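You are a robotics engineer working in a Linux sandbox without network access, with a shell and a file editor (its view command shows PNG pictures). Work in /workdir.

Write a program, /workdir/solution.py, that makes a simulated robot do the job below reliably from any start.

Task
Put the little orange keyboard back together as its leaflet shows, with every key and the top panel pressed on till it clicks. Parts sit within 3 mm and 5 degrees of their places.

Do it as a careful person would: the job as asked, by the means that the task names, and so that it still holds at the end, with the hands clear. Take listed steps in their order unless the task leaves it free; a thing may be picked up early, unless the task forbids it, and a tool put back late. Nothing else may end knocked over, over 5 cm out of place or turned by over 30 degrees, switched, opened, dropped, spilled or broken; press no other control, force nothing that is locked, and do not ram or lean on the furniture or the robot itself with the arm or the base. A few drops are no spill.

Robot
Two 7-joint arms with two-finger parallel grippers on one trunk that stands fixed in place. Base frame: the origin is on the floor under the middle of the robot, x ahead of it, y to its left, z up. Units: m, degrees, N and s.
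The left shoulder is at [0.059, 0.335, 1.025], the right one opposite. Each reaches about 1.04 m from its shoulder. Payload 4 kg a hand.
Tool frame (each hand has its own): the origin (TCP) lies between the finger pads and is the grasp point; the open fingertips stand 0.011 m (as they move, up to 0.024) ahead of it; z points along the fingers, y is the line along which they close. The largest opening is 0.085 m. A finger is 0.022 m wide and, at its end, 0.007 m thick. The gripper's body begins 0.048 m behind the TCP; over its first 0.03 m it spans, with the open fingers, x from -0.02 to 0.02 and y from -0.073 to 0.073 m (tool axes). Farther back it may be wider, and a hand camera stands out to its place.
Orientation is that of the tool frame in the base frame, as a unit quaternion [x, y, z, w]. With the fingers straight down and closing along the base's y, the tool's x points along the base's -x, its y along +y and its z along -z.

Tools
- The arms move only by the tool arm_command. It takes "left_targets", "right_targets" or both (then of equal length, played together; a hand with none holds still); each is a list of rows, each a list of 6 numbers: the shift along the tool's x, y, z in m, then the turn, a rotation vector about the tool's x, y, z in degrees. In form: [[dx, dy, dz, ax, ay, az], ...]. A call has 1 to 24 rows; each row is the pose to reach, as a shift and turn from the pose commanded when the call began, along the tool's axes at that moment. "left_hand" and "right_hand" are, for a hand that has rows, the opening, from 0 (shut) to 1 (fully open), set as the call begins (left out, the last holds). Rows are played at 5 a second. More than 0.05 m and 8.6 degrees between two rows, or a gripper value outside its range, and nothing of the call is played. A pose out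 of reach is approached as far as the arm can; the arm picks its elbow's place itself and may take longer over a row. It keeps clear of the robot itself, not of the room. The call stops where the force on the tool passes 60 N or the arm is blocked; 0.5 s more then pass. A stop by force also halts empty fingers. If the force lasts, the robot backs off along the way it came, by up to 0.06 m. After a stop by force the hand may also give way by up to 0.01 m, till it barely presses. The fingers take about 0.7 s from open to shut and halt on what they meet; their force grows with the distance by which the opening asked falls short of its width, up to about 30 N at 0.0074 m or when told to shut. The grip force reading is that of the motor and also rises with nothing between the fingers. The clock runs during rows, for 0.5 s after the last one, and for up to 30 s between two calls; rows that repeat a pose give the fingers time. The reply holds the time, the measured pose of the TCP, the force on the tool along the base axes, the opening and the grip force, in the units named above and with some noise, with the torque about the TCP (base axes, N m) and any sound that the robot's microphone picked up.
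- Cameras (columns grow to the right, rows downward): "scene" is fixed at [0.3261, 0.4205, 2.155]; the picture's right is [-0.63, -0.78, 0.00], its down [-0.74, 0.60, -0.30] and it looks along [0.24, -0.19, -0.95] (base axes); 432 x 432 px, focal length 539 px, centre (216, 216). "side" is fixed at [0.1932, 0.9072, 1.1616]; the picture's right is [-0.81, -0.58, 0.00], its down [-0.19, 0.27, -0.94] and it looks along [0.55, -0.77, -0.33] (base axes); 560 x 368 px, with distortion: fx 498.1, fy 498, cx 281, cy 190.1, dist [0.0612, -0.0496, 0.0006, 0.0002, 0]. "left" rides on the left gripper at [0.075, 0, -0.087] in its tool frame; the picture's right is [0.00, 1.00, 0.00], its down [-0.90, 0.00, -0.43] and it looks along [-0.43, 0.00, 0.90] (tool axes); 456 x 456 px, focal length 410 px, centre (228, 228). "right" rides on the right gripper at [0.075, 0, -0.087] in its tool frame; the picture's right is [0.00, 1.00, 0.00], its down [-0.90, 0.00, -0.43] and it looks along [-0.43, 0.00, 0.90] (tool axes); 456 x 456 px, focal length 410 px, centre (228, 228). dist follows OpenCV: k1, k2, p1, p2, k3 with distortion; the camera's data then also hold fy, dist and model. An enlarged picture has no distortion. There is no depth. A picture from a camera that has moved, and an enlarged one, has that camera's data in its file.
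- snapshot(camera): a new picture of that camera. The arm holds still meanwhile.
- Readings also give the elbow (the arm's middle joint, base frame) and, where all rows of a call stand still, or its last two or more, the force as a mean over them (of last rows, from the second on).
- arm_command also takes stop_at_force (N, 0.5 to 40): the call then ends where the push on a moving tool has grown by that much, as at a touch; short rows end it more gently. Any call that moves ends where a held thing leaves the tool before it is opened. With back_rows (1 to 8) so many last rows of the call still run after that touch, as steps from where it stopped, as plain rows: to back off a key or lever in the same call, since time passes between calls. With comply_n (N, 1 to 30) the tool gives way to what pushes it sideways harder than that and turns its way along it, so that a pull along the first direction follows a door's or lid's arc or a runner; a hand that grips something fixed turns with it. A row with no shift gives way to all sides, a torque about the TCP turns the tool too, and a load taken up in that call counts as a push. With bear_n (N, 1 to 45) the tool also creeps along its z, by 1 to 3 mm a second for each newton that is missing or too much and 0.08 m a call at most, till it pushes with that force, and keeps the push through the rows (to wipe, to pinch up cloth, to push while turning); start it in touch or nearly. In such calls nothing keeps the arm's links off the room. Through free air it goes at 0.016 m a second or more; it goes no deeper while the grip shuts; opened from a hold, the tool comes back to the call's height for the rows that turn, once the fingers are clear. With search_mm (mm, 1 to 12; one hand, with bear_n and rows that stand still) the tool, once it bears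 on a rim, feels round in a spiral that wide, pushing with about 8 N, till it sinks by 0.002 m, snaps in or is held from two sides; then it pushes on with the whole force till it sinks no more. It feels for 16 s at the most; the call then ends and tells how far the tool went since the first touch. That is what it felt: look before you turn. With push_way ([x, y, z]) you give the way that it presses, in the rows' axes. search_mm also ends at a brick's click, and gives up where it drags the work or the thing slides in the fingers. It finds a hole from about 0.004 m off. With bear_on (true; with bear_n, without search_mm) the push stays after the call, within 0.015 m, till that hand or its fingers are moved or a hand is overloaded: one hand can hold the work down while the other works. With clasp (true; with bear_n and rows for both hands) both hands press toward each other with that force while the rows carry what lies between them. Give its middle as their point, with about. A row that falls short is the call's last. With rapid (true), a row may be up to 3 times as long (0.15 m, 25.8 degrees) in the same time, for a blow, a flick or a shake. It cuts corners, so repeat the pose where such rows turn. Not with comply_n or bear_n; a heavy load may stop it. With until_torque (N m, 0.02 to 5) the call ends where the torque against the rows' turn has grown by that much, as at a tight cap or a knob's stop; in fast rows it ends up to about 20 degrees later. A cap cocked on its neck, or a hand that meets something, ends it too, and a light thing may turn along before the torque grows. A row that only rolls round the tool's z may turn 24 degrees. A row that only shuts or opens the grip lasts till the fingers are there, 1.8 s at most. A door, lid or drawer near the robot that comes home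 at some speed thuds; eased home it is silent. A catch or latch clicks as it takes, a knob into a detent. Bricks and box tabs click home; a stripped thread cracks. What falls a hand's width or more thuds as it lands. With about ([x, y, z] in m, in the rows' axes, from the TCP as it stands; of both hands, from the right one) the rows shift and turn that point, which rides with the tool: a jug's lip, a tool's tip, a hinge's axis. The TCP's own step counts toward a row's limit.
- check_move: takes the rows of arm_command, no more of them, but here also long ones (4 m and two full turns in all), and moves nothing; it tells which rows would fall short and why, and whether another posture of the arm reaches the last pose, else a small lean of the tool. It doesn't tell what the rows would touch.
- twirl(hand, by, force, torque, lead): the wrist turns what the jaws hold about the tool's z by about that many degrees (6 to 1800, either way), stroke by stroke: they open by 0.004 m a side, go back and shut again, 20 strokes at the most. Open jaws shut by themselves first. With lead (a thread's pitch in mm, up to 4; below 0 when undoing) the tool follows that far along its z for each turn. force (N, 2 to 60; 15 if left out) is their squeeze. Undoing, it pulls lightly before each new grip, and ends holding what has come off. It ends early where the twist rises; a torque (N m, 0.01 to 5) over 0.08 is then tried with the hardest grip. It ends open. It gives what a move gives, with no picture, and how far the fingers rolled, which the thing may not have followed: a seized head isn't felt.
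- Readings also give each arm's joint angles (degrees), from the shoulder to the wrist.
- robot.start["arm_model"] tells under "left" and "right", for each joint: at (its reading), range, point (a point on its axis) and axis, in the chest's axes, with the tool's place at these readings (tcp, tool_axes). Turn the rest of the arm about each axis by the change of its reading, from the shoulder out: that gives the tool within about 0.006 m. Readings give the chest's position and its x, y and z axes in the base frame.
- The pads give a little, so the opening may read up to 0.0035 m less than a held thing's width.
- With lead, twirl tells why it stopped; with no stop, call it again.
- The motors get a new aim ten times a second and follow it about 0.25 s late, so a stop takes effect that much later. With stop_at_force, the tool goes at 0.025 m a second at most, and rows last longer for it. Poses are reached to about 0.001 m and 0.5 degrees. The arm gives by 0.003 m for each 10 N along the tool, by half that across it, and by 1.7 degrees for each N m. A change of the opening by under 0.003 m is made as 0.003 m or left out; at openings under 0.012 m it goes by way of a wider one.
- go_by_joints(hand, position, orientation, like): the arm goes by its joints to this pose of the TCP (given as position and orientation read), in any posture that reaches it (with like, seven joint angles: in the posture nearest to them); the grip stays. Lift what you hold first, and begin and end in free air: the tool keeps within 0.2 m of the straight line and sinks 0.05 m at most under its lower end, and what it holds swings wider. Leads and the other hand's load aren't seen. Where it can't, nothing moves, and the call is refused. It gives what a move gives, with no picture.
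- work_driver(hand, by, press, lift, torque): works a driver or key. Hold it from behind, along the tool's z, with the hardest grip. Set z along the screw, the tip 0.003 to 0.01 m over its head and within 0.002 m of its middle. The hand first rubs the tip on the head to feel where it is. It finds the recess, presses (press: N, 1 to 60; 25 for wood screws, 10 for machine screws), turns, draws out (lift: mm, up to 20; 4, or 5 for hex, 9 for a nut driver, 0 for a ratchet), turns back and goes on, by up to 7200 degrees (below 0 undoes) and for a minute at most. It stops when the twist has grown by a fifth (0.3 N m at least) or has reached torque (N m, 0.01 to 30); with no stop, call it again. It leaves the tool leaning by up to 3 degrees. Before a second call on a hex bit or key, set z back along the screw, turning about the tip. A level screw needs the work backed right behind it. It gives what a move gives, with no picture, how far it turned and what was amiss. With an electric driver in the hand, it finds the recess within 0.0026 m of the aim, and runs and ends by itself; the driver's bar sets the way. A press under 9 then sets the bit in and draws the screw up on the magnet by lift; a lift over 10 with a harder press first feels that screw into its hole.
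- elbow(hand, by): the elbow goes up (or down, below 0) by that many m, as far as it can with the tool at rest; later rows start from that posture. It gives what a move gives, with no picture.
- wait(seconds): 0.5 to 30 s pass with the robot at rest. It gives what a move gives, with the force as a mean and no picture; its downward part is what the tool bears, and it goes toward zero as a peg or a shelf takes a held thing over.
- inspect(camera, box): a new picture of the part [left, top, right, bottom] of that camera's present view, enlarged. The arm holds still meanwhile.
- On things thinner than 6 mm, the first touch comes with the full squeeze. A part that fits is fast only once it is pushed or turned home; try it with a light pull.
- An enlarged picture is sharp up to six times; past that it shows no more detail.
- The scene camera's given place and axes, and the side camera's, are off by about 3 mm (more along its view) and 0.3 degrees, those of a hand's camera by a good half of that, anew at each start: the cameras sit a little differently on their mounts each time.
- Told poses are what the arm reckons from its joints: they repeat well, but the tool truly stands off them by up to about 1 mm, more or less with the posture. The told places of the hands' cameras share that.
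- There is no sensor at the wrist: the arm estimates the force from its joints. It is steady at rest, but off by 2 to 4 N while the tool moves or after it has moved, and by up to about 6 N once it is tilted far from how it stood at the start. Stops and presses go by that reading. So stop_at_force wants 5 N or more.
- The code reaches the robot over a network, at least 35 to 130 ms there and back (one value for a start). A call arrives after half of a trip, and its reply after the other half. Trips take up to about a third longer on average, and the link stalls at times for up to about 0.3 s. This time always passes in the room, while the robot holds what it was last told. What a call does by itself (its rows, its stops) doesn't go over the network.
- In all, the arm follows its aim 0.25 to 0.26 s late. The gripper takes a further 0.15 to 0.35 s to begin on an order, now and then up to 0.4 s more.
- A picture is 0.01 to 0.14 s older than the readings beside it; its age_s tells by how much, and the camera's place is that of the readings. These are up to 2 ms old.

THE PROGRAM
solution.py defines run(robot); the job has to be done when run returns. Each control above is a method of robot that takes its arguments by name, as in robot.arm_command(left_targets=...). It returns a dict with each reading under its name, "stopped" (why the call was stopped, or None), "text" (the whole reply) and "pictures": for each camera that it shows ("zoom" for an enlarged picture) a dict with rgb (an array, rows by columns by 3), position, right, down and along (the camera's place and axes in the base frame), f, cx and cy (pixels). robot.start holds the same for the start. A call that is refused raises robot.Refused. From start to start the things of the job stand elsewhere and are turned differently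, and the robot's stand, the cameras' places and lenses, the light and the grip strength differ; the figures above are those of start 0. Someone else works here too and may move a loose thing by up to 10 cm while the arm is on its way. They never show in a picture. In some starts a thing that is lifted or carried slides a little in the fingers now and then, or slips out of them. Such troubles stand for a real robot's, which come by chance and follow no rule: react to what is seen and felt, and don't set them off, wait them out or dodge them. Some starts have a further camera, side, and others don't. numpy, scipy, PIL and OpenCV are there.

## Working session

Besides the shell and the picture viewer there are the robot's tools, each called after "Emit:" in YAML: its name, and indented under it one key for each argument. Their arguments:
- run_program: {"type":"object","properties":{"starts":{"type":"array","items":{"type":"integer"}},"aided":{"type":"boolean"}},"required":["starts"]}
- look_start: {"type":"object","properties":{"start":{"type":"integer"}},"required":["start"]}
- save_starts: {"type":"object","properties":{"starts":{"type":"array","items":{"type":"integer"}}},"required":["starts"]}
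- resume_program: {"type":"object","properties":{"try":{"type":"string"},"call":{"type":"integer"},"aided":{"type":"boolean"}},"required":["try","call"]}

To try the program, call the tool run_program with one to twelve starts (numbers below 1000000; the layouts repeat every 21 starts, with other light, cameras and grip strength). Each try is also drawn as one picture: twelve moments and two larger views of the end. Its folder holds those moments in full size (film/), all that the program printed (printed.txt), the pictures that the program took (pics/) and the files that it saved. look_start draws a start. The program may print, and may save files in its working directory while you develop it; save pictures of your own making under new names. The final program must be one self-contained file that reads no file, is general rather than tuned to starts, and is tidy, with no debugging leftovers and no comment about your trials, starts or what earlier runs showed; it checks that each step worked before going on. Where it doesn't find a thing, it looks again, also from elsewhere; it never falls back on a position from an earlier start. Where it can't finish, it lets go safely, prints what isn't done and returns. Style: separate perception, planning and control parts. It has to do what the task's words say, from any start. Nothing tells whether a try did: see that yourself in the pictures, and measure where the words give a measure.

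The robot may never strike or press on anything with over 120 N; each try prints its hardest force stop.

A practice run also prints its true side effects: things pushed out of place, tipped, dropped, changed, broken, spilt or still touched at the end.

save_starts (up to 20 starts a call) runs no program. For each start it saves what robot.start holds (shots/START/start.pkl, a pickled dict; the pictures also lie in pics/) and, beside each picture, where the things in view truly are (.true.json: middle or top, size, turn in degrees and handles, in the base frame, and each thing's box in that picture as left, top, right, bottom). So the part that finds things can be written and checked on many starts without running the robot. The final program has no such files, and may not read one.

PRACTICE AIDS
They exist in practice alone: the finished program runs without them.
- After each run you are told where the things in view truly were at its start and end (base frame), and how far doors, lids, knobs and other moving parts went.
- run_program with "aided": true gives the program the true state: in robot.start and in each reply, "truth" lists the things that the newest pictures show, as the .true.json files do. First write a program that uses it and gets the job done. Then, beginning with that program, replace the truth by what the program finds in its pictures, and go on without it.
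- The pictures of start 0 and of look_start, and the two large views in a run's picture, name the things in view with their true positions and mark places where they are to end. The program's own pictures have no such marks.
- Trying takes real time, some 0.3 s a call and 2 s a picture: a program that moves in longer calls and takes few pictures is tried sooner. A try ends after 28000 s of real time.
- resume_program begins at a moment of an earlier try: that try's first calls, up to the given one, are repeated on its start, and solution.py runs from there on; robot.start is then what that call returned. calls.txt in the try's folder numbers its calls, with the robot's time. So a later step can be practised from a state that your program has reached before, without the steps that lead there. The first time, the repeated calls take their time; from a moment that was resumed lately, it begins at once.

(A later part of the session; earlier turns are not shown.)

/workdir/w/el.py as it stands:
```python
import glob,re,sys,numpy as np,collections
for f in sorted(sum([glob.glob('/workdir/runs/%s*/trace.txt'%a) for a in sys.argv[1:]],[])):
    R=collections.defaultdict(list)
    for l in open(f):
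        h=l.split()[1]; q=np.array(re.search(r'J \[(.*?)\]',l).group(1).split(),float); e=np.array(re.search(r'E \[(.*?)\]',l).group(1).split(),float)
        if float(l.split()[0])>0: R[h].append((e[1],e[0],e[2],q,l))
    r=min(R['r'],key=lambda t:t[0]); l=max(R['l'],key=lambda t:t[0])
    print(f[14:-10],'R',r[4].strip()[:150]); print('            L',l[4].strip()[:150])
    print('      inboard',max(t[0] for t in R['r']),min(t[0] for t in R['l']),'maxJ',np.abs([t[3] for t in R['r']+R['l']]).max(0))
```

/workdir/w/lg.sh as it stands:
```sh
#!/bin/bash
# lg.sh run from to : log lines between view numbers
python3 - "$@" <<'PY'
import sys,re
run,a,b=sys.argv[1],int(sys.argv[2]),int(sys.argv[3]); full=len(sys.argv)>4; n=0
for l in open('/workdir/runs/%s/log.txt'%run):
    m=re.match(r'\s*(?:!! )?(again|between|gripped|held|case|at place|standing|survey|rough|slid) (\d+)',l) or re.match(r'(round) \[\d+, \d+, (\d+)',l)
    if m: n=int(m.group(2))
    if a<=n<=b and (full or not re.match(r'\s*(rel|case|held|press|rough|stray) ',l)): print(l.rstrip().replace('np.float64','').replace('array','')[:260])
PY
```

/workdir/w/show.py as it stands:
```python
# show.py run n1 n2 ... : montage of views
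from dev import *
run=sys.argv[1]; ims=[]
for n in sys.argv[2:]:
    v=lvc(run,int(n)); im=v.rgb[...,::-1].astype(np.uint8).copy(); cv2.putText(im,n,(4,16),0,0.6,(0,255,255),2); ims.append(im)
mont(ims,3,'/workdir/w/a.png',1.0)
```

Emit:
run_program:
  starts: [42,43,44,45,46,47,48,49,50,51]

```text
start 42: the program ran to its end; ended at 767 s after 551 calls; force stops 0; side effects: none; picture: runs/044_start42/film.png
truly, at the start (base frame, m): keyboard case middle [0.674, 0.09, 0.764], turned -85.0 degrees; contact board middle [0.873, 0.377, 0.745], turned -93.0 degrees; black key middle [0.733, 0.482, 0.753], turned -92.0 degrees; black key middle [0.751, 0.545, 0.753], turned -128.0 degrees; black key middle [0.645, -0.28, 0.753], turned -74.0 degrees; black key middle [0.827, -0.359, 0.753], turned -74.0 degrees; black key middle [0.682, -0.336, 0.753], turned -107.0 degrees; white key middle [0.702, -0.123, 0.748], turned -87.0 degrees; white key middle [0.673, 0.256, 0.748], turned -87.0 degrees; white key middle [0.67, 0.35, 0.748], turned -95.0 degrees; white key middle [0.681, 0.41, 0.748], turned -96.0 degrees; white key middle [0.705, -0.073, 0.748], turned -91.0 degrees; white key middle [0.713, -0.223, 0.748], turned -95.0 degrees; white key middle [0.697, -0.175, 0.748], turned -91.0 degrees; white key middle [0.715, 0.303, 0.748], turned -89.0 degrees; top panel middle [0.843, -0.116, 0.749], turned -87.0 degrees
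truly, at the end (base frame, m): keyboard case middle [0.675, 0.09, 0.764], turned -85.0 degrees; contact board middle [0.68, 0.091, 0.753], turned 95.0 degrees; black key middle [0.677, 0.161, 0.773], turned -85.0 degrees; black key middle [0.679, 0.138, 0.773], turned -85.0 degrees; black key middle [0.683, 0.091, 0.773], turned -86.0 degrees; black key middle [0.687, 0.044, 0.773], turned -86.0 degrees; black key middle [0.685, 0.068, 0.773], turned -85.0 degrees; white key middle [0.659, 0.101, 0.768], turned -85.0 degrees; white key middle [0.655, 0.148, 0.768], turned -85.0 degrees; white key middle [0.657, 0.124, 0.768], turned -85.0 degrees; white key middle [0.653, 0.171, 0.768], turned -85.0 degrees; white key middle [0.66, 0.077, 0.768], turned -85.0 degrees; white key middle [0.662, 0.054, 0.768], turned -85.0 degrees; white key middle [0.664, 0.031, 0.768], turned -85.0 degrees; white key middle [0.666, 0.007, 0.768], turned -85.0 degrees; top panel middle [0.739, 0.096, 0.787], turned -85.0 degrees
8       !! 99.400 stopped in row 1 (left hand): the held thing left the tool; the commanded pose is now the measured one
142       !! 707.500 stopped in row 3 (right hand): the held thing left the tool; the commanded pose is now the measured one

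start 43: the program ran to its end; ended at 796 s after 570 calls; force stops 0; side effects: none; picture: runs/044_start43/film.png
truly, at the start (base frame, m): keyboard case middle [0.714, 0.081, 0.764], turned -89.0 degrees; contact board middle [0.834, 0.367, 0.745], turned -96.0 degrees; black key middle [0.735, 0.477, 0.753], turned -79.0 degrees; black key middle [0.616, 0.523, 0.753], turned -55.0 degrees; black key middle [0.647, -0.265, 0.753], turned -101.0 degrees; black key middle [0.692, -0.333, 0.753], turned -89.0 degrees; black key middle [0.588, -0.386, 0.753], turned -60.0 degrees; white key middle [0.728, -0.119, 0.748], turned -85.0 degrees; white key middle [0.665, 0.248, 0.748], turned -82.0 degrees; white key middle [0.716, 0.349, 0.748], turned -90.0 degrees; white key middle [0.648, 0.406, 0.748], turned -97.0 degrees; white key middle [0.727, -0.068, 0.748], turned -87.0 degrees; white key middle [0.707, -0.217, 0.748], turned -94.0 degrees; white key middle [0.669, -0.166, 0.748], turned -89.0 degrees; white key middle [0.715, 0.303, 0.748], turned -89.0 degrees; top panel middle [0.882, -0.204, 0.749], turned -70.0 degrees
truly, at the end (base frame, m): keyboard case middle [0.696, 0.08, 0.764], turned -89.0 degrees; contact board middle [0.701, 0.081, 0.753], turned 91.0 degrees; black key middle [0.703, 0.151, 0.773], turned -89.0 degrees; black key middle [0.705, 0.034, 0.773], turned -89.0 degrees; black key middle [0.704, 0.128, 0.773], turned -89.0 degrees; black key middle [0.704, 0.081, 0.773], turned -89.0 degrees; black key middle [0.705, 0.057, 0.773], turned -89.0 degrees; white key middle [0.681, 0.092, 0.768], turned -89.0 degrees; white key middle [0.68, 0.139, 0.768], turned -89.0 degrees; white key middle [0.68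, 0.115, 0.768], turned -89.0 degrees; white key middle [0.679, 0.162, 0.768], turned -89.0 degrees; white key middle [0.681, 0.068, 0.768], turned -89.0 degrees; white key middle [0.682, 0.045, 0.768], turned -89.0 degrees; white key middle [0.682, 0.021, 0.768], turned -89.0 degrees; white key middle [0.682, -0.002, 0.768], turned -89.0 degrees; top panel middle [0.761, 0.082, 0.787], turned -89.0 degrees
62    !! slid 62 C key [-0.15  0.02  0.01  0.    2.85  0.  ] 1.000
149    !! slid 149 panel [-0.38 -0.    0.06 -0.    3.35 -0.18] 1.000

start 44: the program ran to its end; ended at 761 s after 585 calls; force stops 0; side effects: none; picture: runs/044_start44/film.png
truly, at the start (base frame, m): keyboard case middle [0.698, 0.085, 0.764], turned -87.0 degrees; contact board middle [0.857, 0.366, 0.745], turned -98.0 degrees; black key middle [0.728, 0.476, 0.753], turned -84.0 degrees; black key middle [0.701, 0.555, 0.753], turned -102.0 degrees; black key middle [0.721, -0.28, 0.753], turned -98.0 degrees; black key middle [0.737, -0.315, 0.753], turned -92.0 degrees; black key middle [0.769, -0.387, 0.753], turned -111.0 degrees; white key middle [0.7, -0.122, 0.748], turned -98.0 degrees; white key middle [0.723, 0.244, 0.748], turned -76.0 degrees; white key middle [0.703, 0.366, 0.748], turned -86.0 degrees; white key middle [0.651, 0.418, 0.748], turned -88.0 degrees; white key middle [0.731, -0.071, 0.748], turned -90.0 degrees; white key middle [0.681, -0.231, 0.748], turned -84.0 degrees; white key middle [0.698, -0.179, 0.748], turned -85.0 degrees; white key middle [0.732, 0.315, 0.748], turned -85.0 degrees; top panel middle [0.849, -0.211, 0.749], turned -89.0 degrees
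truly, at the end (base frame, m): keyboard case middle [0.681, 0.084, 0.764], turned -86.0 degrees; contact board middle [0.686, 0.084, 0.753], turned 94.0 degrees; black key middle [0.684, 0.155, 0.773], turned -86.0 degrees; black key middle [0.692, 0.037, 0.773], turned -86.0 degrees; black key middle [0.686, 0.131, 0.773], turned -86.0 degrees; black key middle [0.689, 0.084, 0.773], turned -86.0 degrees; black key middle [0.69, 0.061, 0.773], turned -86.0 degrees; white key middle [0.664, 0.094, 0.768], turned -87.0 degrees; white key middle [0.662, 0.141, 0.768], turned -87.0 degrees; white key middle [0.663, 0.118, 0.768], turned -86.0 degrees; white key middle [0.66, 0.165, 0.768], turned -86.0 degrees; white key middle [0.666, 0.071, 0.768], turned -86.0 degrees; white key middle [0.667, 0.048, 0.768], turned -87.0 degrees; white key middle [0.669, 0.024, 0.768], turned -86.0 degrees; white key middle [0.67, 0.001, 0.768], turned -86.0 degrees; top panel middle [0.745, 0.088, 0.787], turned -86.0 degrees
17    !! slid 17 black key [-0.02  0.35 -0.02 -0.    2.09  0.03] 0.944
44    !! slid 44 black key [-0.09  0.12  0.01  0.    2.39 -0.34] 1.000
114       !! 541.000 stopped in row 7 (left hand): the held thing left the tool; the commanded pose is now the measured one
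114    !! slip E key [692.14 254.07 800.47] from [702.98 366.37 740.24]
117 TROUBLE the E key left the fingers

start 45: the program ran to its end; ended at 813 s after 577 calls; force stops 0; side effects: none; picture: runs/044_start45/film.png
truly, at the start (base frame, m): keyboard case middle [0.7, 0.104, 0.764], turned -92.0 degrees; contact board middle [0.841, 0.316, 0.745], turned -93.0 degrees; black key middle [0.763, 0.483, 0.753], turned -87.0 degrees; black key middle [0.632, 0.506, 0.753], turned -101.0 degrees; black key middle [0.603, -0.308, 0.753], turned -115.0 degrees; black key middle [0.759, -0.316, 0.753], turned -70.0 degrees; black key middle [0.738, -0.41, 0.753], turned -111.0 degrees; white key middle [0.703, -0.122, 0.748], turned -86.0 degrees; white key middle [0.712, 0.257, 0.748], turned -88.0 degrees; white key middle [0.624, 0.361, 0.748], turned -95.0 degrees; white key middle [0.694, 0.41, 0.748], turned -91.0 degrees; white key middle [0.723, -0.059, 0.748], turned -93.0 degrees; white key middle [0.67, -0.23, 0.748], turned -77.0 degrees; white key middle [0.711, -0.172, 0.748], turned -90.0 degrees; white key middle [0.652, 0.316, 0.748], turned -89.0 degrees; top panel middle [0.854, -0.15, 0.749], turned -90.0 degrees
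truly, at the end (base frame, m): keyboard case middle [0.702, 0.103, 0.764], turned -92.0 degrees; contact board middle [0.707, 0.103, 0.753], turned -92.0 degrees; black key middle [0.713, 0.174, 0.773], turned -93.0 degrees; black key middle [0.712, 0.15, 0.773], turned -92.0 degrees; black key middle [0.709, 0.08, 0.773], turned -93.0 degrees; black key middle [0.71, 0.103, 0.773], turned -92.0 degrees; black key middle [0.708, 0.056, 0.773], turned -92.0 degrees; white key middle [0.687, 0.116, 0.768], turned -92.0 degrees; white key middle [0.689, 0.163, 0.768], turned -92.0 degrees; white key middle [0.688, 0.139, 0.768], turned -92.0 degrees; white key middle [0.69, 0.186, 0.768], turned -92.0 degrees; white key middle [0.686, 0.092, 0.768], turned -92.0 degrees; white key middle [0.685, 0.069, 0.768], turned -92.0 degrees; white key middle [0.684, 0.045, 0.768], turned -92.0 degrees; white key middle [0.683, 0.022, 0.768], turned -92.0 degrees; top panel middle [0.766, 0.101, 0.787], turned -92.0 degrees
10       !! 118.000 stopped in row 1 (left hand): the held thing left the tool; the commanded pose is now the measured one
95       !! 504.900 stopped in row 6 (right hand): the held thing left the tool; the commanded pose is now the measured one
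95    !! slip D key [722.63 -59.18 750.93] from [722.67 -59.22 740.31]
98 TROUBLE the D key left the fingers

start 46: the program ran to its end; ended at 759 s after 567 calls; force stops 0; side effects: none; picture: runs/044_start46/film.png
truly, at the start (base frame, m): keyboard case middle [0.688, 0.084, 0.764], turned -87.0 degrees; contact board middle [0.855, 0.329, 0.745], turned -85.0 degrees; black key middle [0.713, 0.477, 0.753], turned -94.0 degrees; black key middle [0.598, 0.476, 0.753], turned -92.0 degrees; black key middle [0.629, -0.285, 0.753], turned -97.0 degrees; black key middle [0.754, -0.308, 0.753], turned -96.0 degrees; black key middle [0.62, -0.363, 0.753], turned -106.0 degrees; white key middle [0.675, -0.116, 0.748], turned -83.0 degrees; white key middle [0.68, 0.236, 0.748], turned -99.0 degrees; white key middle [0.73, 0.369, 0.748], turned -91.0 degrees; white key middle [0.727, 0.424, 0.748], turned -85.0 degrees; white key middle [0.691, -0.064, 0.748], turned -93.0 degrees; white key middle [0.655, -0.234, 0.748], turned -89.0 degrees; white key middle [0.721, -0.172, 0.748], turned -95.0 degrees; white key middle [0.691, 0.314, 0.748], turned -78.0 degrees; top panel middle [0.852, -0.144, 0.749], turned -89.0 degrees
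truly, at the end (base frame, m): keyboard case middle [0.684, 0.083, 0.764], turned -87.0 degrees; contact board middle [0.69, 0.084, 0.753], turned -87.0 degrees; black key middle [0.689, 0.154, 0.773], turned -87.0 degrees; black key middle [0.69, 0.131, 0.773], turned -87.0 degrees; black key middle [0.692, 0.084, 0.773], turned -87.0 degrees; black key middle [0.695, 0.037, 0.773], turned -87.0 degrees; black key middle [0.693, 0.06, 0.773], turned -87.0 degrees; white key middle [0.668, 0.094, 0.768], turned -87.0 degrees; white key middle [0.666, 0.141, 0.768], turned -87.0 degrees; white key middle [0.667, 0.118, 0.768], turned -87.0 degrees; white key middle [0.665, 0.165, 0.768], turned -87.0 degrees; white key middle [0.671, 0.047, 0.768], turned -87.0 degrees; white key middle [0.669, 0.071, 0.768], turned -87.0 degrees; white key middle [0.672, 0.024, 0.768], turned -87.0 degrees; white key middle [0.673, 0.0, 0.768], turned -87.0 degrees; top panel middle [0.749, 0.087, 0.787], turned -87.0 degrees
50    !! moving black key [ 560.   -160.    740.09] -30.000 0.000
51 TROUBLE the black key doesn't lie as it did

start 47: the program ran to its end; ended at 903 s after 638 calls; force stops 0; side effects: none; picture: runs/044_start47/film.png
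truly, at the start (base frame, m): keyboard case middle [0.726, 0.082, 0.764], turned -91.0 degrees; contact board middle [0.864, 0.247, 0.745], turned -82.0 degrees; black key middle [0.63, 0.464, 0.753], turned -84.0 degrees; black key middle [0.615, 0.515, 0.753], turned -93.0 degrees; black key middle [0.724, -0.269, 0.753], turned -80.0 degrees; black key middle [0.741, -0.316, 0.753], turned -75.0 degrees; black key middle [0.664, -0.369, 0.753], turned -89.0 degrees; white key middle [0.728, -0.122, 0.748], turned -89.0 degrees; white key middle [0.738, 0.253, 0.748], turned -86.0 degrees; white key middle [0.742, 0.372, 0.748], turned -89.0 degrees; white key middle [0.698, 0.419, 0.748], turned -97.0 degrees; white key middle [0.693, -0.074, 0.748], turned -88.0 degrees; white key middle [0.711, -0.223, 0.748], turned -92.0 degrees; white key middle [0.701, -0.181, 0.748], turned -90.0 degrees; white key middle [0.732, 0.332, 0.748], turned -90.0 degrees; top panel middle [0.875, -0.21, 0.749], turned -95.0 degrees
truly, at the end (base frame, m): keyboard case middle [0.647, 0.058, 0.764], turned -79.0 degrees; contact board middle [0.653, 0.059, 0.753], turned -79.0 degrees; black key middle [0.642, 0.128, 0.773], turned -79.0 degrees; black key middle [0.664, 0.013, 0.773], turned -79.0 degrees; black key middle [0.646, 0.105, 0.773], turned -79.0 degrees; black key middle [0.655, 0.059, 0.773], turned -79.0 degrees; black key middle [0.66, 0.036, 0.773], turned -79.0 degrees; white key middle [0.63, 0.066, 0.768], turned -79.0 degrees; white key middle [0.621, 0.112, 0.768], turned -79.0 degrees; white key middle [0.643, -0.003, 0.768], turned -79.0 degrees; white key middle [0.617, 0.135, 0.768], turned -79.0 degrees; white key middle [0.634, 0.043, 0.768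], turned -79.0 degrees; white key middle [0.639, 0.02, 0.768], turned -79.0 degrees; white key middle [0.625, 0.089, 0.768], turned -79.0 degrees; white key middle [0.648, -0.026, 0.768], turned -79.0 degrees; top panel middle [0.711, 0.07, 0.787], turned -79.0 degrees
20    !! slid 20 black key [-0.08 -0.01 -0.04  0.    2.78  0.02] 0.955
20    !! caught black key 2 0.567 8.480
64 TROUBLE the C key doesn't lie as it did

start 48: the program ran to its end; ended at 703 s after 571 calls; force stops 0; side effects: none; picture: runs/044_start48/film.png
truly, at the start (base frame, m): keyboard case middle [0.679, 0.096, 0.764], turned -97.0 degrees; contact board middle [0.828, 0.37, 0.745], turned -86.0 degrees; black key middle [0.582, 0.469, 0.753], turned -73.0 degrees; black key middle [0.611, 0.544, 0.753], turned -54.0 degrees; black key middle [0.726, -0.283, 0.753], turned -97.0 degrees; black key middle [0.722, -0.335, 0.753], turned -91.0 degrees; black key middle [0.674, -0.39, 0.753], turned -60.0 degrees; white key middle [0.655, -0.122, 0.748], turned -85.0 degrees; white key middle [0.713, 0.251, 0.748], turned -94.0 degrees; white key middle [0.713, 0.367, 0.748], turned -93.0 degrees; white key middle [0.72, 0.423, 0.748], turned -87.0 degrees; white key middle [0.697, -0.074, 0.748], turned -88.0 degrees; white key middle [0.732, -0.231, 0.748], turned -92.0 degrees; white key middle [0.728, -0.177, 0.748], turned -84.0 degrees; white key middle [0.679, 0.31, 0.748], turned -92.0 degrees; top panel middle [0.85, -0.17, 0.749], turned -90.0 degrees
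truly, at the end (base frame, m): keyboard case middle [0.68, 0.097, 0.764], turned -97.0 degrees; contact board middle [0.686, 0.097, 0.753], turned 84.0 degrees; black key middle [0.696, 0.166, 0.773], turned -97.0 degrees; black key middle [0.693, 0.143, 0.773], turned -96.0 degrees; black key middle [0.688, 0.096, 0.773], turned -97.0 degrees; black key middle [0.685, 0.073, 0.773], turned -96.0 degrees; black key middle [0.682, 0.049, 0.773], turned -97.0 degrees; white key middle [0.666, 0.11, 0.768], turned -97.0 degrees; white key middle [0.671, 0.157, 0.768], turned -96.0 degrees; white key middle [0.669, 0.134, 0.768], turned -97.0 degrees; white key middle [0.674, 0.18, 0.768], turned -97.0 degrees; white key middle [0.663, 0.087, 0.768], turned -97.0 degrees; white key middle [0.66, 0.064, 0.768], turned -97.0 degrees; white key middle [0.658, 0.04, 0.768], turned -96.0 degrees; white key middle [0.655, 0.017, 0.768], turned -97.0 degrees; top panel middle [0.744, 0.089, 0.787], turned -97.0 degrees
20    !! slid 20 black key [-0.38 -0.04  1.37  0.03  0.52  0.05] 1.000
27    !! slid 27 black key [-1.24  0.01  1.83  0.   -0.   -0.11] 1.000
31    !! press again black key
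107    !! caught D key 2 0.500 5.193
130    !! caught E key 2 1.074 4.963

start 49: the program ran to its end; ended at 809 s after 577 calls; force stops 0; side effects: none; picture: runs/044_start49/film.png
truly, at the start (base frame, m): keyboard case middle [0.689, 0.081, 0.764], turned -92.0 degrees; contact board middle [0.83, 0.316, 0.745], turned -85.0 degrees; black key middle [0.661, 0.462, 0.753], turned -72.0 degrees; black key middle [0.635, 0.525, 0.753], turned -95.0 degrees; black key middle [0.7, -0.277, 0.753], turned -93.0 degrees; black key middle [0.71, -0.324, 0.753], turned -75.0 degrees; black key middle [0.593, -0.365, 0.753], turned -95.0 degrees; white key middle [0.647, -0.124, 0.748], turned -94.0 degrees; white key middle [0.662, 0.247, 0.748], turned -101.0 degrees; white key middle [0.676, 0.36, 0.748], turned -86.0 degrees; white key middle [0.718, 0.409, 0.748], turned -96.0 degrees; white key middle [0.764, -0.073, 0.748], turned -92.0 degrees; white key middle [0.679, -0.235, 0.748], turned -85.0 degrees; white key middle [0.638, -0.17, 0.748], turned -92.0 degrees; white key middle [0.712, 0.309, 0.748], turned -96.0 degrees; top panel middle [0.849, -0.224, 0.749], turned -91.0 degrees
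truly, at the end (base frame, m): keyboard case middle [0.689, 0.081, 0.764], turned -92.0 degrees; contact board middle [0.694, 0.081, 0.753], turned 88.0 degrees; black key middle [0.7, 0.151, 0.773], turned -92.0 degrees; black key middle [0.699, 0.128, 0.773], turned -92.0 degrees; black key middle [0.697, 0.081, 0.773], turned -92.0 degrees; black key middle [0.697, 0.057, 0.773], turned -92.0 degrees; black key middle [0.696, 0.034, 0.773], turned -92.0 degrees; white key middle [0.674, 0.093, 0.768], turned -92.0 degrees; white key middle [0.676, 0.14, 0.768], turned -92.0 degrees; white key middle [0.675, 0.117, 0.768], turned -92.0 degrees; white key middle [0.677, 0.164, 0.768], turned -92.0 degrees; white key middle [0.673, 0.07, 0.768], turned -92.0 degrees; white key middle [0.673, 0.046, 0.768], turned -92.0 degrees; white key middle [0.672, 0.023, 0.768], turned -92.0 degrees; white key middle [0.671, -0.001, 0.768], turned -92.0 degrees; top panel middle [0.754, 0.079, 0.787], turned -92.0 degrees
12 TROUBLE the grip on the board failed
16    !! slid 16 board [-0.15 -0.08 -0.01 -0.    2.67 -1.24] 0.958
41    !! slid 41 black key [ 0.11  0.86  1.95 -0.46  1.88 -0.83] 1.000

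start 50: the program ran to its end; ended at 793 s after 613 calls; force stops 0; side effects: none; picture: runs/044_start50/film.png
truly, at the start (base frame, m): keyboard case middle [0.735, 0.109, 0.764], turned -89.0 degrees; contact board middle [0.891, 0.381, 0.745], turned -77.0 degrees; black key middle [0.786, 0.347, 0.753], turned -100.0 degrees; black key middle [0.777, 0.476, 0.753], turned -107.0 degrees; black key middle [0.775, -0.242, 0.753], turned -107.0 degrees; black key middle [0.642, -0.296, 0.753], turned -78.0 degrees; black key middle [0.774, -0.304, 0.753], turned -92.0 degrees; white key middle [0.74, -0.124, 0.748], turned -95.0 degrees; white key middle [0.731, 0.253, 0.748], turned -91.0 degrees; white key middle [0.635, 0.358, 0.748], turned -79.0 degrees; white key middle [0.711, 0.413, 0.748], turned -89.0 degrees; white key middle [0.619, -0.059, 0.748], turned -83.0 degrees; white key middle [0.627, -0.231, 0.748], turned -80.0 degrees; white key middle [0.693, -0.18, 0.748], turned -90.0 degrees; white key middle [0.743, 0.298, 0.748], turned -87.0 degrees; top panel middle [0.876, -0.22, 0.749], turned -93.0 degrees
truly, at the end (base frame, m): keyboard case middle [0.704, 0.083, 0.764], turned -90.0 degrees; contact board middle [0.709, 0.082, 0.753], turned -90.0 degrees; black key middle [0.712, 0.153, 0.773], turned -90.0 degrees; black key middle [0.712, 0.13, 0.773], turned -90.0 degrees; black key middle [0.712, 0.083, 0.773], turned -90.0 degrees; black key middle [0.711, 0.036, 0.773], turned -90.0 degrees; black key middle [0.712, 0.059, 0.773], turned -90.0 degrees; white key middle [0.688, 0.094, 0.768], turned -90.0 degrees; white key middle [0.688, 0.047, 0.768], turned -90.0 degrees; white key middle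 [0.688, 0.118, 0.768], turned -90.0 degrees; white key middle [0.688, 0.165, 0.768], turned -90.0 degrees; white key middle [0.688, 0.141, 0.768], turned -90.0 degrees; white key middle [0.688, 0.071, 0.768], turned -90.0 degrees; white key middle [0.688, 0.024, 0.768], turned -90.0 degrees; white key middle [0.688, 0.0, 0.768], turned -90.0 degrees; top panel middle [0.768, 0.082, 0.787], turned -90.0 degrees
8       !! 101.300 stopped in row 1 (left hand): the held thing left the tool; the commanded pose is now the measured one
106 TROUBLE the D key doesn't lie as it did
106    !! moving D key [820.   360.   740.21] 0.000 0.000
140    !! caught E key 2 0.888 5.272
157       !! 711.000 stopped in row 2 (left hand): the held thing left the tool; the commanded pose is now the measured one
159       !! 734.700 stopped in row 3 (right hand): the held thing left the tool; the commanded pose is now the measured one

start 51: the program ran to its end; ended at 730 s after 557 calls; force stops 0; side effects: none; picture: runs/044_start51/film.png
truly, at the start (base frame, m): keyboard case middle [0.694, 0.097, 0.764], turned -82.0 degrees; contact board middle [0.846, 0.358, 0.745], turned -106.0 degrees; black key middle [0.731, 0.469, 0.753], turned -82.0 degrees; black key middle [0.619, 0.517, 0.753], turned -104.0 degrees; black key middle [0.702, -0.277, 0.753], turned -77.0 degrees; black key middle [0.706, -0.32, 0.753], turned -97.0 degrees; black key middle [0.684, -0.388, 0.753], turned -117.0 degrees; white key middle [0.723, -0.131, 0.748], turned -90.0 degrees; white key middle [0.711, 0.251, 0.748], turned -85.0 degrees; white key middle [0.717, 0.353, 0.748], turned -91.0 degrees; white key middle [0.684, 0.417, 0.748], turned -87.0 degrees; white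 key middle [0.707, -0.07, 0.748], turned -84.0 degrees; white key middle [0.697, -0.222, 0.748], turned -82.0 degrees; white key middle [0.707, -0.172, 0.748], turned -90.0 degrees; white key middle [0.685, 0.306, 0.748], turned -93.0 degrees; top panel middle [0.852, -0.189, 0.749], turned -84.0 degrees
truly, at the end (base frame, m): keyboard case middle [0.664, 0.081, 0.764], turned -83.0 degrees; contact board middle [0.669, 0.081, 0.753], turned 97.0 degrees; black key middle [0.663, 0.151, 0.773], turned -83.0 degrees; black key middle [0.666, 0.128, 0.773], turned -83.0 degrees; black key middle [0.672, 0.081, 0.773], turned -83.0 degrees; black key middle [0.675, 0.058, 0.773], turned -83.0 degrees; black key middle [0.678, 0.035, 0.773], turned -83.0 degrees; white key middle [0.647, 0.09, 0.768], turned -83.0 degrees; white key middle [0.641, 0.137, 0.768], turned -83.0 degrees; white key middle [0.644, 0.114, 0.768], turned -83.0 degrees; white key middle [0.638, 0.16, 0.768], turned -83.0 degrees; white key middle [0.65, 0.067, 0.768], turned -83.0 degrees; white key middle [0.653, 0.044, 0.768], turned -83.0 degrees; white key middle [0.656, 0.02, 0.768], turned -83.0 degrees; white key middle [0.659, -0.003, 0.768], turned -83.0 degrees; top panel middle [0.728, 0.088, 0.787], turned -83.0 degrees
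31    !! slid 31 black key [ 0.05  0.03  1.66  0.01 -0.    0.12] 0.989
```

```bash
cd /workdir; grep -n "drag" runs/044_start47/log.txt | cut -c1-160; grep -c . runs/044_start47/log.txt; bash w/lg.sh 044_start49 6 14 | cut -c1-220; python3 w/el.py 044 | grep -v inboard | cut -c1-170
```

```text
449:drag case left [[-24.   0.   0.]]
452:     drag [ 1.   1.9 25.2] [780.58  81.18 776.53]
454:drag case left [[-32.   0.   0.]]
457:     drag [ 8.3  1.7 22.4] [762.28  81.11 776.59]
459:drag panel right [[-180.   20.    0.]]
464:     drag [ 4.6 -1.2 17.4] [ 684.76 -189.67  756.9 ]
465:drag case left [[-16.   0.   0.]]
470:     drag [ 7.8  1.  17.2] [754.66  79.11 776.5 ]
472:drag case left [[-16.   0.   0.]]
475:     drag [ 6.6  2.7 17.9] [742.23  77.23 776.29]
477:drag panel right [[-40.  20.   0.]]
482:     drag [ 1.8  0.8 17.1] [ 645.88 -169.1   756.9 ]
483:drag case left [[-32.   0.   0.]]
488:     drag [ 1.4  0.8 25.1] [716.21  75.37 776.52]
519
   again 7 board ('board', ([-1.11, -1.44, -0.53, -0.03, -0.  ,  0.01]), (0.98))
   between 8 [ 0.45 -0.16  0.11 -0.15 -0.19 -0.33] [-0.13 -0.04 -0.18 -0.05  0.06  0.1 ] 0.977
   gripped 9 [-0.01  0.07 -7.07  0.   -0.    0.  ] 0.123
      posture left inf 0.500 [ 1.19 47.14  0.02 61.84  0.7  45.6  -1.57]
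round [10, 11, 12] board [829.   316.08 739.88] [] []
TROUBLE the grip on the board failed
take board [841.62 312.63 739.68] 91.670 left cost 1.500 skew -30 [-20.    0.    3.2] room 8.116
      posture left inf 0.500 [ 22.71  73.08  18.46  24.35  27.38  76.29 -85.11]
   again 13 board ('board', ([ 0.29,  0.02, -0.26, -0.19,  0.02, -0.14]), (0.99))
   between 14 [-0.13  0.13 -0.47  0.08 -0.08 -0.  ] [-0.17 -0.22  0.15  0.04 -0.09  0.07] 0.951
044_start42 R 298.1 r [ 800 -365  779] yaw 16 w 22.4 J [ -9  57   1  82 -77  17  96] E [ 41 -39 126] F [ 0 -1  0] take persist
            L 185.8 l [729 561 808] yaw -38 w 22.0 J [-18  65  37  66  99 -71 -67] E [ 42  46 120] F [ 0 -1  0] take persist
044_start43 R 267.2 r [ 564 -400  780] yaw 29 w 22.6 J [-17  46  14 122  75 -44 -25] E [ 35 -43 132] F [-1  1  2] take persist
            L 345.8 l [595 412 890] yaw -7 w 84.7 J [-21  28  -4 122  65 -15 -44] E [ 24  41 140] F [ 1 -1 -3] travel take persist
044_start44 R 713.3 r [ 731 -249  889] yaw 90 w 85.1 J [ -8  69  18  38 -63  95 115] E [ 45 -39 118] F [ 1  0 -2] travel take persist
            L 163.8 l [ 481  370 1011] yaw 0 w 84.7 J [ -49   35  -73   91 -146  -80  153] E [ 21  52 137] F [ 0  0 -1] travel park use
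044_start45 R 759.2 r [ 754 -148  890] yaw 90 w 84.7 J [ -6  71  -2  36 -53  85 107] E [ 46 -38 116] F [-2 -1  1] travel take persist
            L 110.4 l [820 343 890] yaw -68 w 85.3 J [-11  73  33  26 -77  89  96] E [ 45  42 114] F [1 0 0] travel take persist
044_start46 R 245.2 r [ 594 -355  781] yaw -14 w 22.0 J [ -4  45 -11 126 -33 -35  19] E [ 36 -36 132] F [ 1 -1  3] take persist
            L 94.6 l [848 358 797] yaw -59 w 32.4 J [-11  79  32  30 -79  77  98] E [ 47  42 110] F [ 0  0 -2] take persist
044_start47 R 255.7 r [ 634 -370  890] yaw 1 w 85.2 J [-10  30  -3 118  32  -8 -24] E [ 26 -37 139] F [ 1 -1  0] travel take persist
            L 302.6 l [587 516 780] yaw -2 w 22.4 J [-18  46  18 120  57 -39 -32] E [ 35  43 131] F [0 0 0] take persist
044_start48 R 282.8 r [ 650 -403  779] yaw 29 w 22.4 J [-14  50  13 106  84 -40 -43] E [ 37 -41 130] F [-2  1  0] take persist
            L 137.8 l [556 462 778] yaw 17 w 22.1 J [-14  44  -1 132  -4 -36   1] E [ 34  41 133] F [-2  1  0] take persist
044_start49 R 758.8 r [ 749 -239  890] yaw 88 w 85.2 J [-10  67  -2  35 -38  86 103] E [ 44 -40 119] F [ 3 -3 -1] travel take persist
            L 40.6 l [ 710  481 1077] yaw 0 w 85.2 J [-17  32   0  62  -8  61  19] E [ 27  40 138] F [ 1 -1  1] travel look_down survey
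044_start50 R 746.5 r [ 757 -212  890] yaw 87 w 85.2 J [-10  71   4  36 123 -88 -70] E [ 45 -41 116] F [0 0 0] travel take persist
            L 94.4 l [881 407 890] yaw -46 w 85.2 J [-12  74  41  26  96 -77 -97] E [ 46  42 114] F [2 0 3] travel take persist
044_start51 R 685.6 r [ 756 -229  890] yaw 89 w 85.0 J [-12  72  -2  31 -47  89 106] E [ 45 -42 116] F [ 0 -2  1] travel take persist
            L 40.5 l [ 710  480 1078] yaw 0 w 85.0 J [-19  32  -5  62  -4  61  16] E [ 27  41 138] F [-1 -2  2] travel look_down survey
```

```bash
cd /workdir; sed -n 445,497p runs/044_start47/log.txt | cut -c1-200; cd w; rm -f a.png; python3 show.py 044_start49 7 8 9 10 13 14
```

```text
     press 41 [-1.2  2.2 26.5] [663.79   0.53 775.33]
   pressed 0 1 [-0.83  0.47 -0.52]
   case 147 [-0.55  0.22  0.02 -0.07  0.22  0.07] 0.813
   at place 147 [ 0.05 -0.03  0.45  0.02 -0.22 -0.02] 1.000
drag case left [[-24.   0.   0.]]
   again 148 case ('case', array([ 0.05, -0.33, -1.17,  0.08, -0.05,  0.16]), np.float64(0.78))
      ! 718.200 None stopped in row 1 (left hand): the force on the tool changed by as much []
     drag [ 1.   1.9 25.2] [780.58  81.18 776.53]
      posture left inf 0.500 [ 27.27  35.22   0.31  73.3   14.64  49.49 -34.43]
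drag case left [[-32.   0.   0.]]
   again 150 case ('case', array([ 0.  , -0.49, -0.04,  0.  ,  0.07,  0.06]), np.float64(0.75))
      ! 735.600 None stopped in row 1 (left hand): the force on the tool changed by as much []
     drag [ 8.3  1.7 22.4] [762.28  81.11 776.59]
      posture left inf 0.500 [ 28.67  33.4    0.33  76.57  15.61  48.43 -36.59]
drag panel right [[-180.   20.    0.]]
      posture left inf 0.500 [-5.61 17.56 -0.02 92.12  0.01 70.32  5.59]
      posture right inf 0.500 [ 11.66  57.47   0.23  46.32  10.73  47.74 -21.62]
   again 152 panel ('panel', array([-0.07, -0.43, -0.69, -0.07, -0.01,  0.01]), np.float64(0.99))
      ! 758.900 None stopped in row 1 (right hand): the force on the tool changed by as muc []
     drag [ 4.6 -1.2 17.4] [ 684.76 -189.67  756.9 ]
drag case left [[-16.   0.   0.]]
      posture right inf 0.500 [-5.61 17.56 -0.02 92.12  0.01 70.32  5.58]
      posture left inf 0.500 [ 25.53  48.39   0.45  61.6   19.73  45.03 -40.19]
   again 154 case ('case', array([ 0.15, -0.12, -0.81, -0.09,  0.03,  0.07]), np.float64(0.77))
      ! 781.000 None stopped in row 1 (left hand): the force on the tool changed by as much []
     drag [ 7.8  1.  17.2] [754.66  79.11 776.5 ]
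      posture left inf 0.500 [ 29.41  32.71   0.33  77.8   16.08  48.1  -37.68]
drag case left [[-16.   0.   0.]]
   again 156 case ('case', array([-0.39,  0.22, -0.69, -0.08, -0.  ,  0.11]), np.float64(0.77))
      ! 796.200 None stopped in row 1 (left hand): the force on the tool changed by as much []
     drag [ 6.6  2.7 17.9] [742.23  77.23 776.29]
      posture left inf 0.500 [ 30.6   31.68   0.34  79.62  16.81  47.66 -39.39]
drag panel right [[-40.  20.   0.]]
      posture left inf 0.500 [-5.61 17.56 -0.02 92.12  0.01 70.32  5.59]
      posture right inf 0.500 [ 20.28  36.5    0.79  89.94  29.76  30.86 -54.37]
   again 158 panel ('panel', array([-0.21,  0.26,  0.41,  0.  ,  0.01,  0.01]), np.float64(0.98))
      ! 818.800 None stopped in row 1 (right hand): the force on the tool changed by as muc []
     drag [ 1.8  0.8 17.1] [ 645.88 -169.1   756.9 ]
drag case left [[-32.   0.   0.]]
      posture right inf 0.500 [-5.61 17.56 -0.02 92.12  0.01 70.32  5.58]
      posture left inf 0.500 [ 27.85  47.49   0.53  63.46  24.16  47.2  -50.98]
   again 160 case ('case', array([-0.63, -0.4 , -0.68, -0.08,  0.12,  0.24]), np.float64(0.74))
      ! 839.700 None stopped in row 1 (left hand): the force on the tool changed by as much []
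     drag [ 1.4  0.8 25.1] [716.21  75.37 776.52]
      posture left inf 0.500 [ 32.73  29.37   0.36  83.61  18.22  46.64 -42.64]
take panel [ 656.95 -172.28  738.61] -11.743 left cost 0.750 skew 0 [ 0.  10.   7.5] room 13.565
      posture left inf 0.500 [ 24.41  69.29  -0.57  29.31 -39.86  75.12  85.63]
   again 162 panel ('panel', array([ 1.17,  1.1 ,  0.26,  0.  , -0.02,  0.16]), np.float64(0.99))
   between 163 [-0.61  0.63  0.43  0.06  0.15 -0.16] [-0.06 -0.09  0.   -0.16 -0.05 -0.05] 0.975
   gripped 164 [ 0.   -0.24  0.16 -0.01 -0.03 -0.33] 1.000
   held 165 [ 0.02 -0.02  0.    0.   -0.    0.03] 0.988
   case 165 [-0.18  0.18  0.4   0.09  0.05  0.04] 0.834
   rel [-55.41   0.2   23.93   0.01  -0.1    0.2 ]
```

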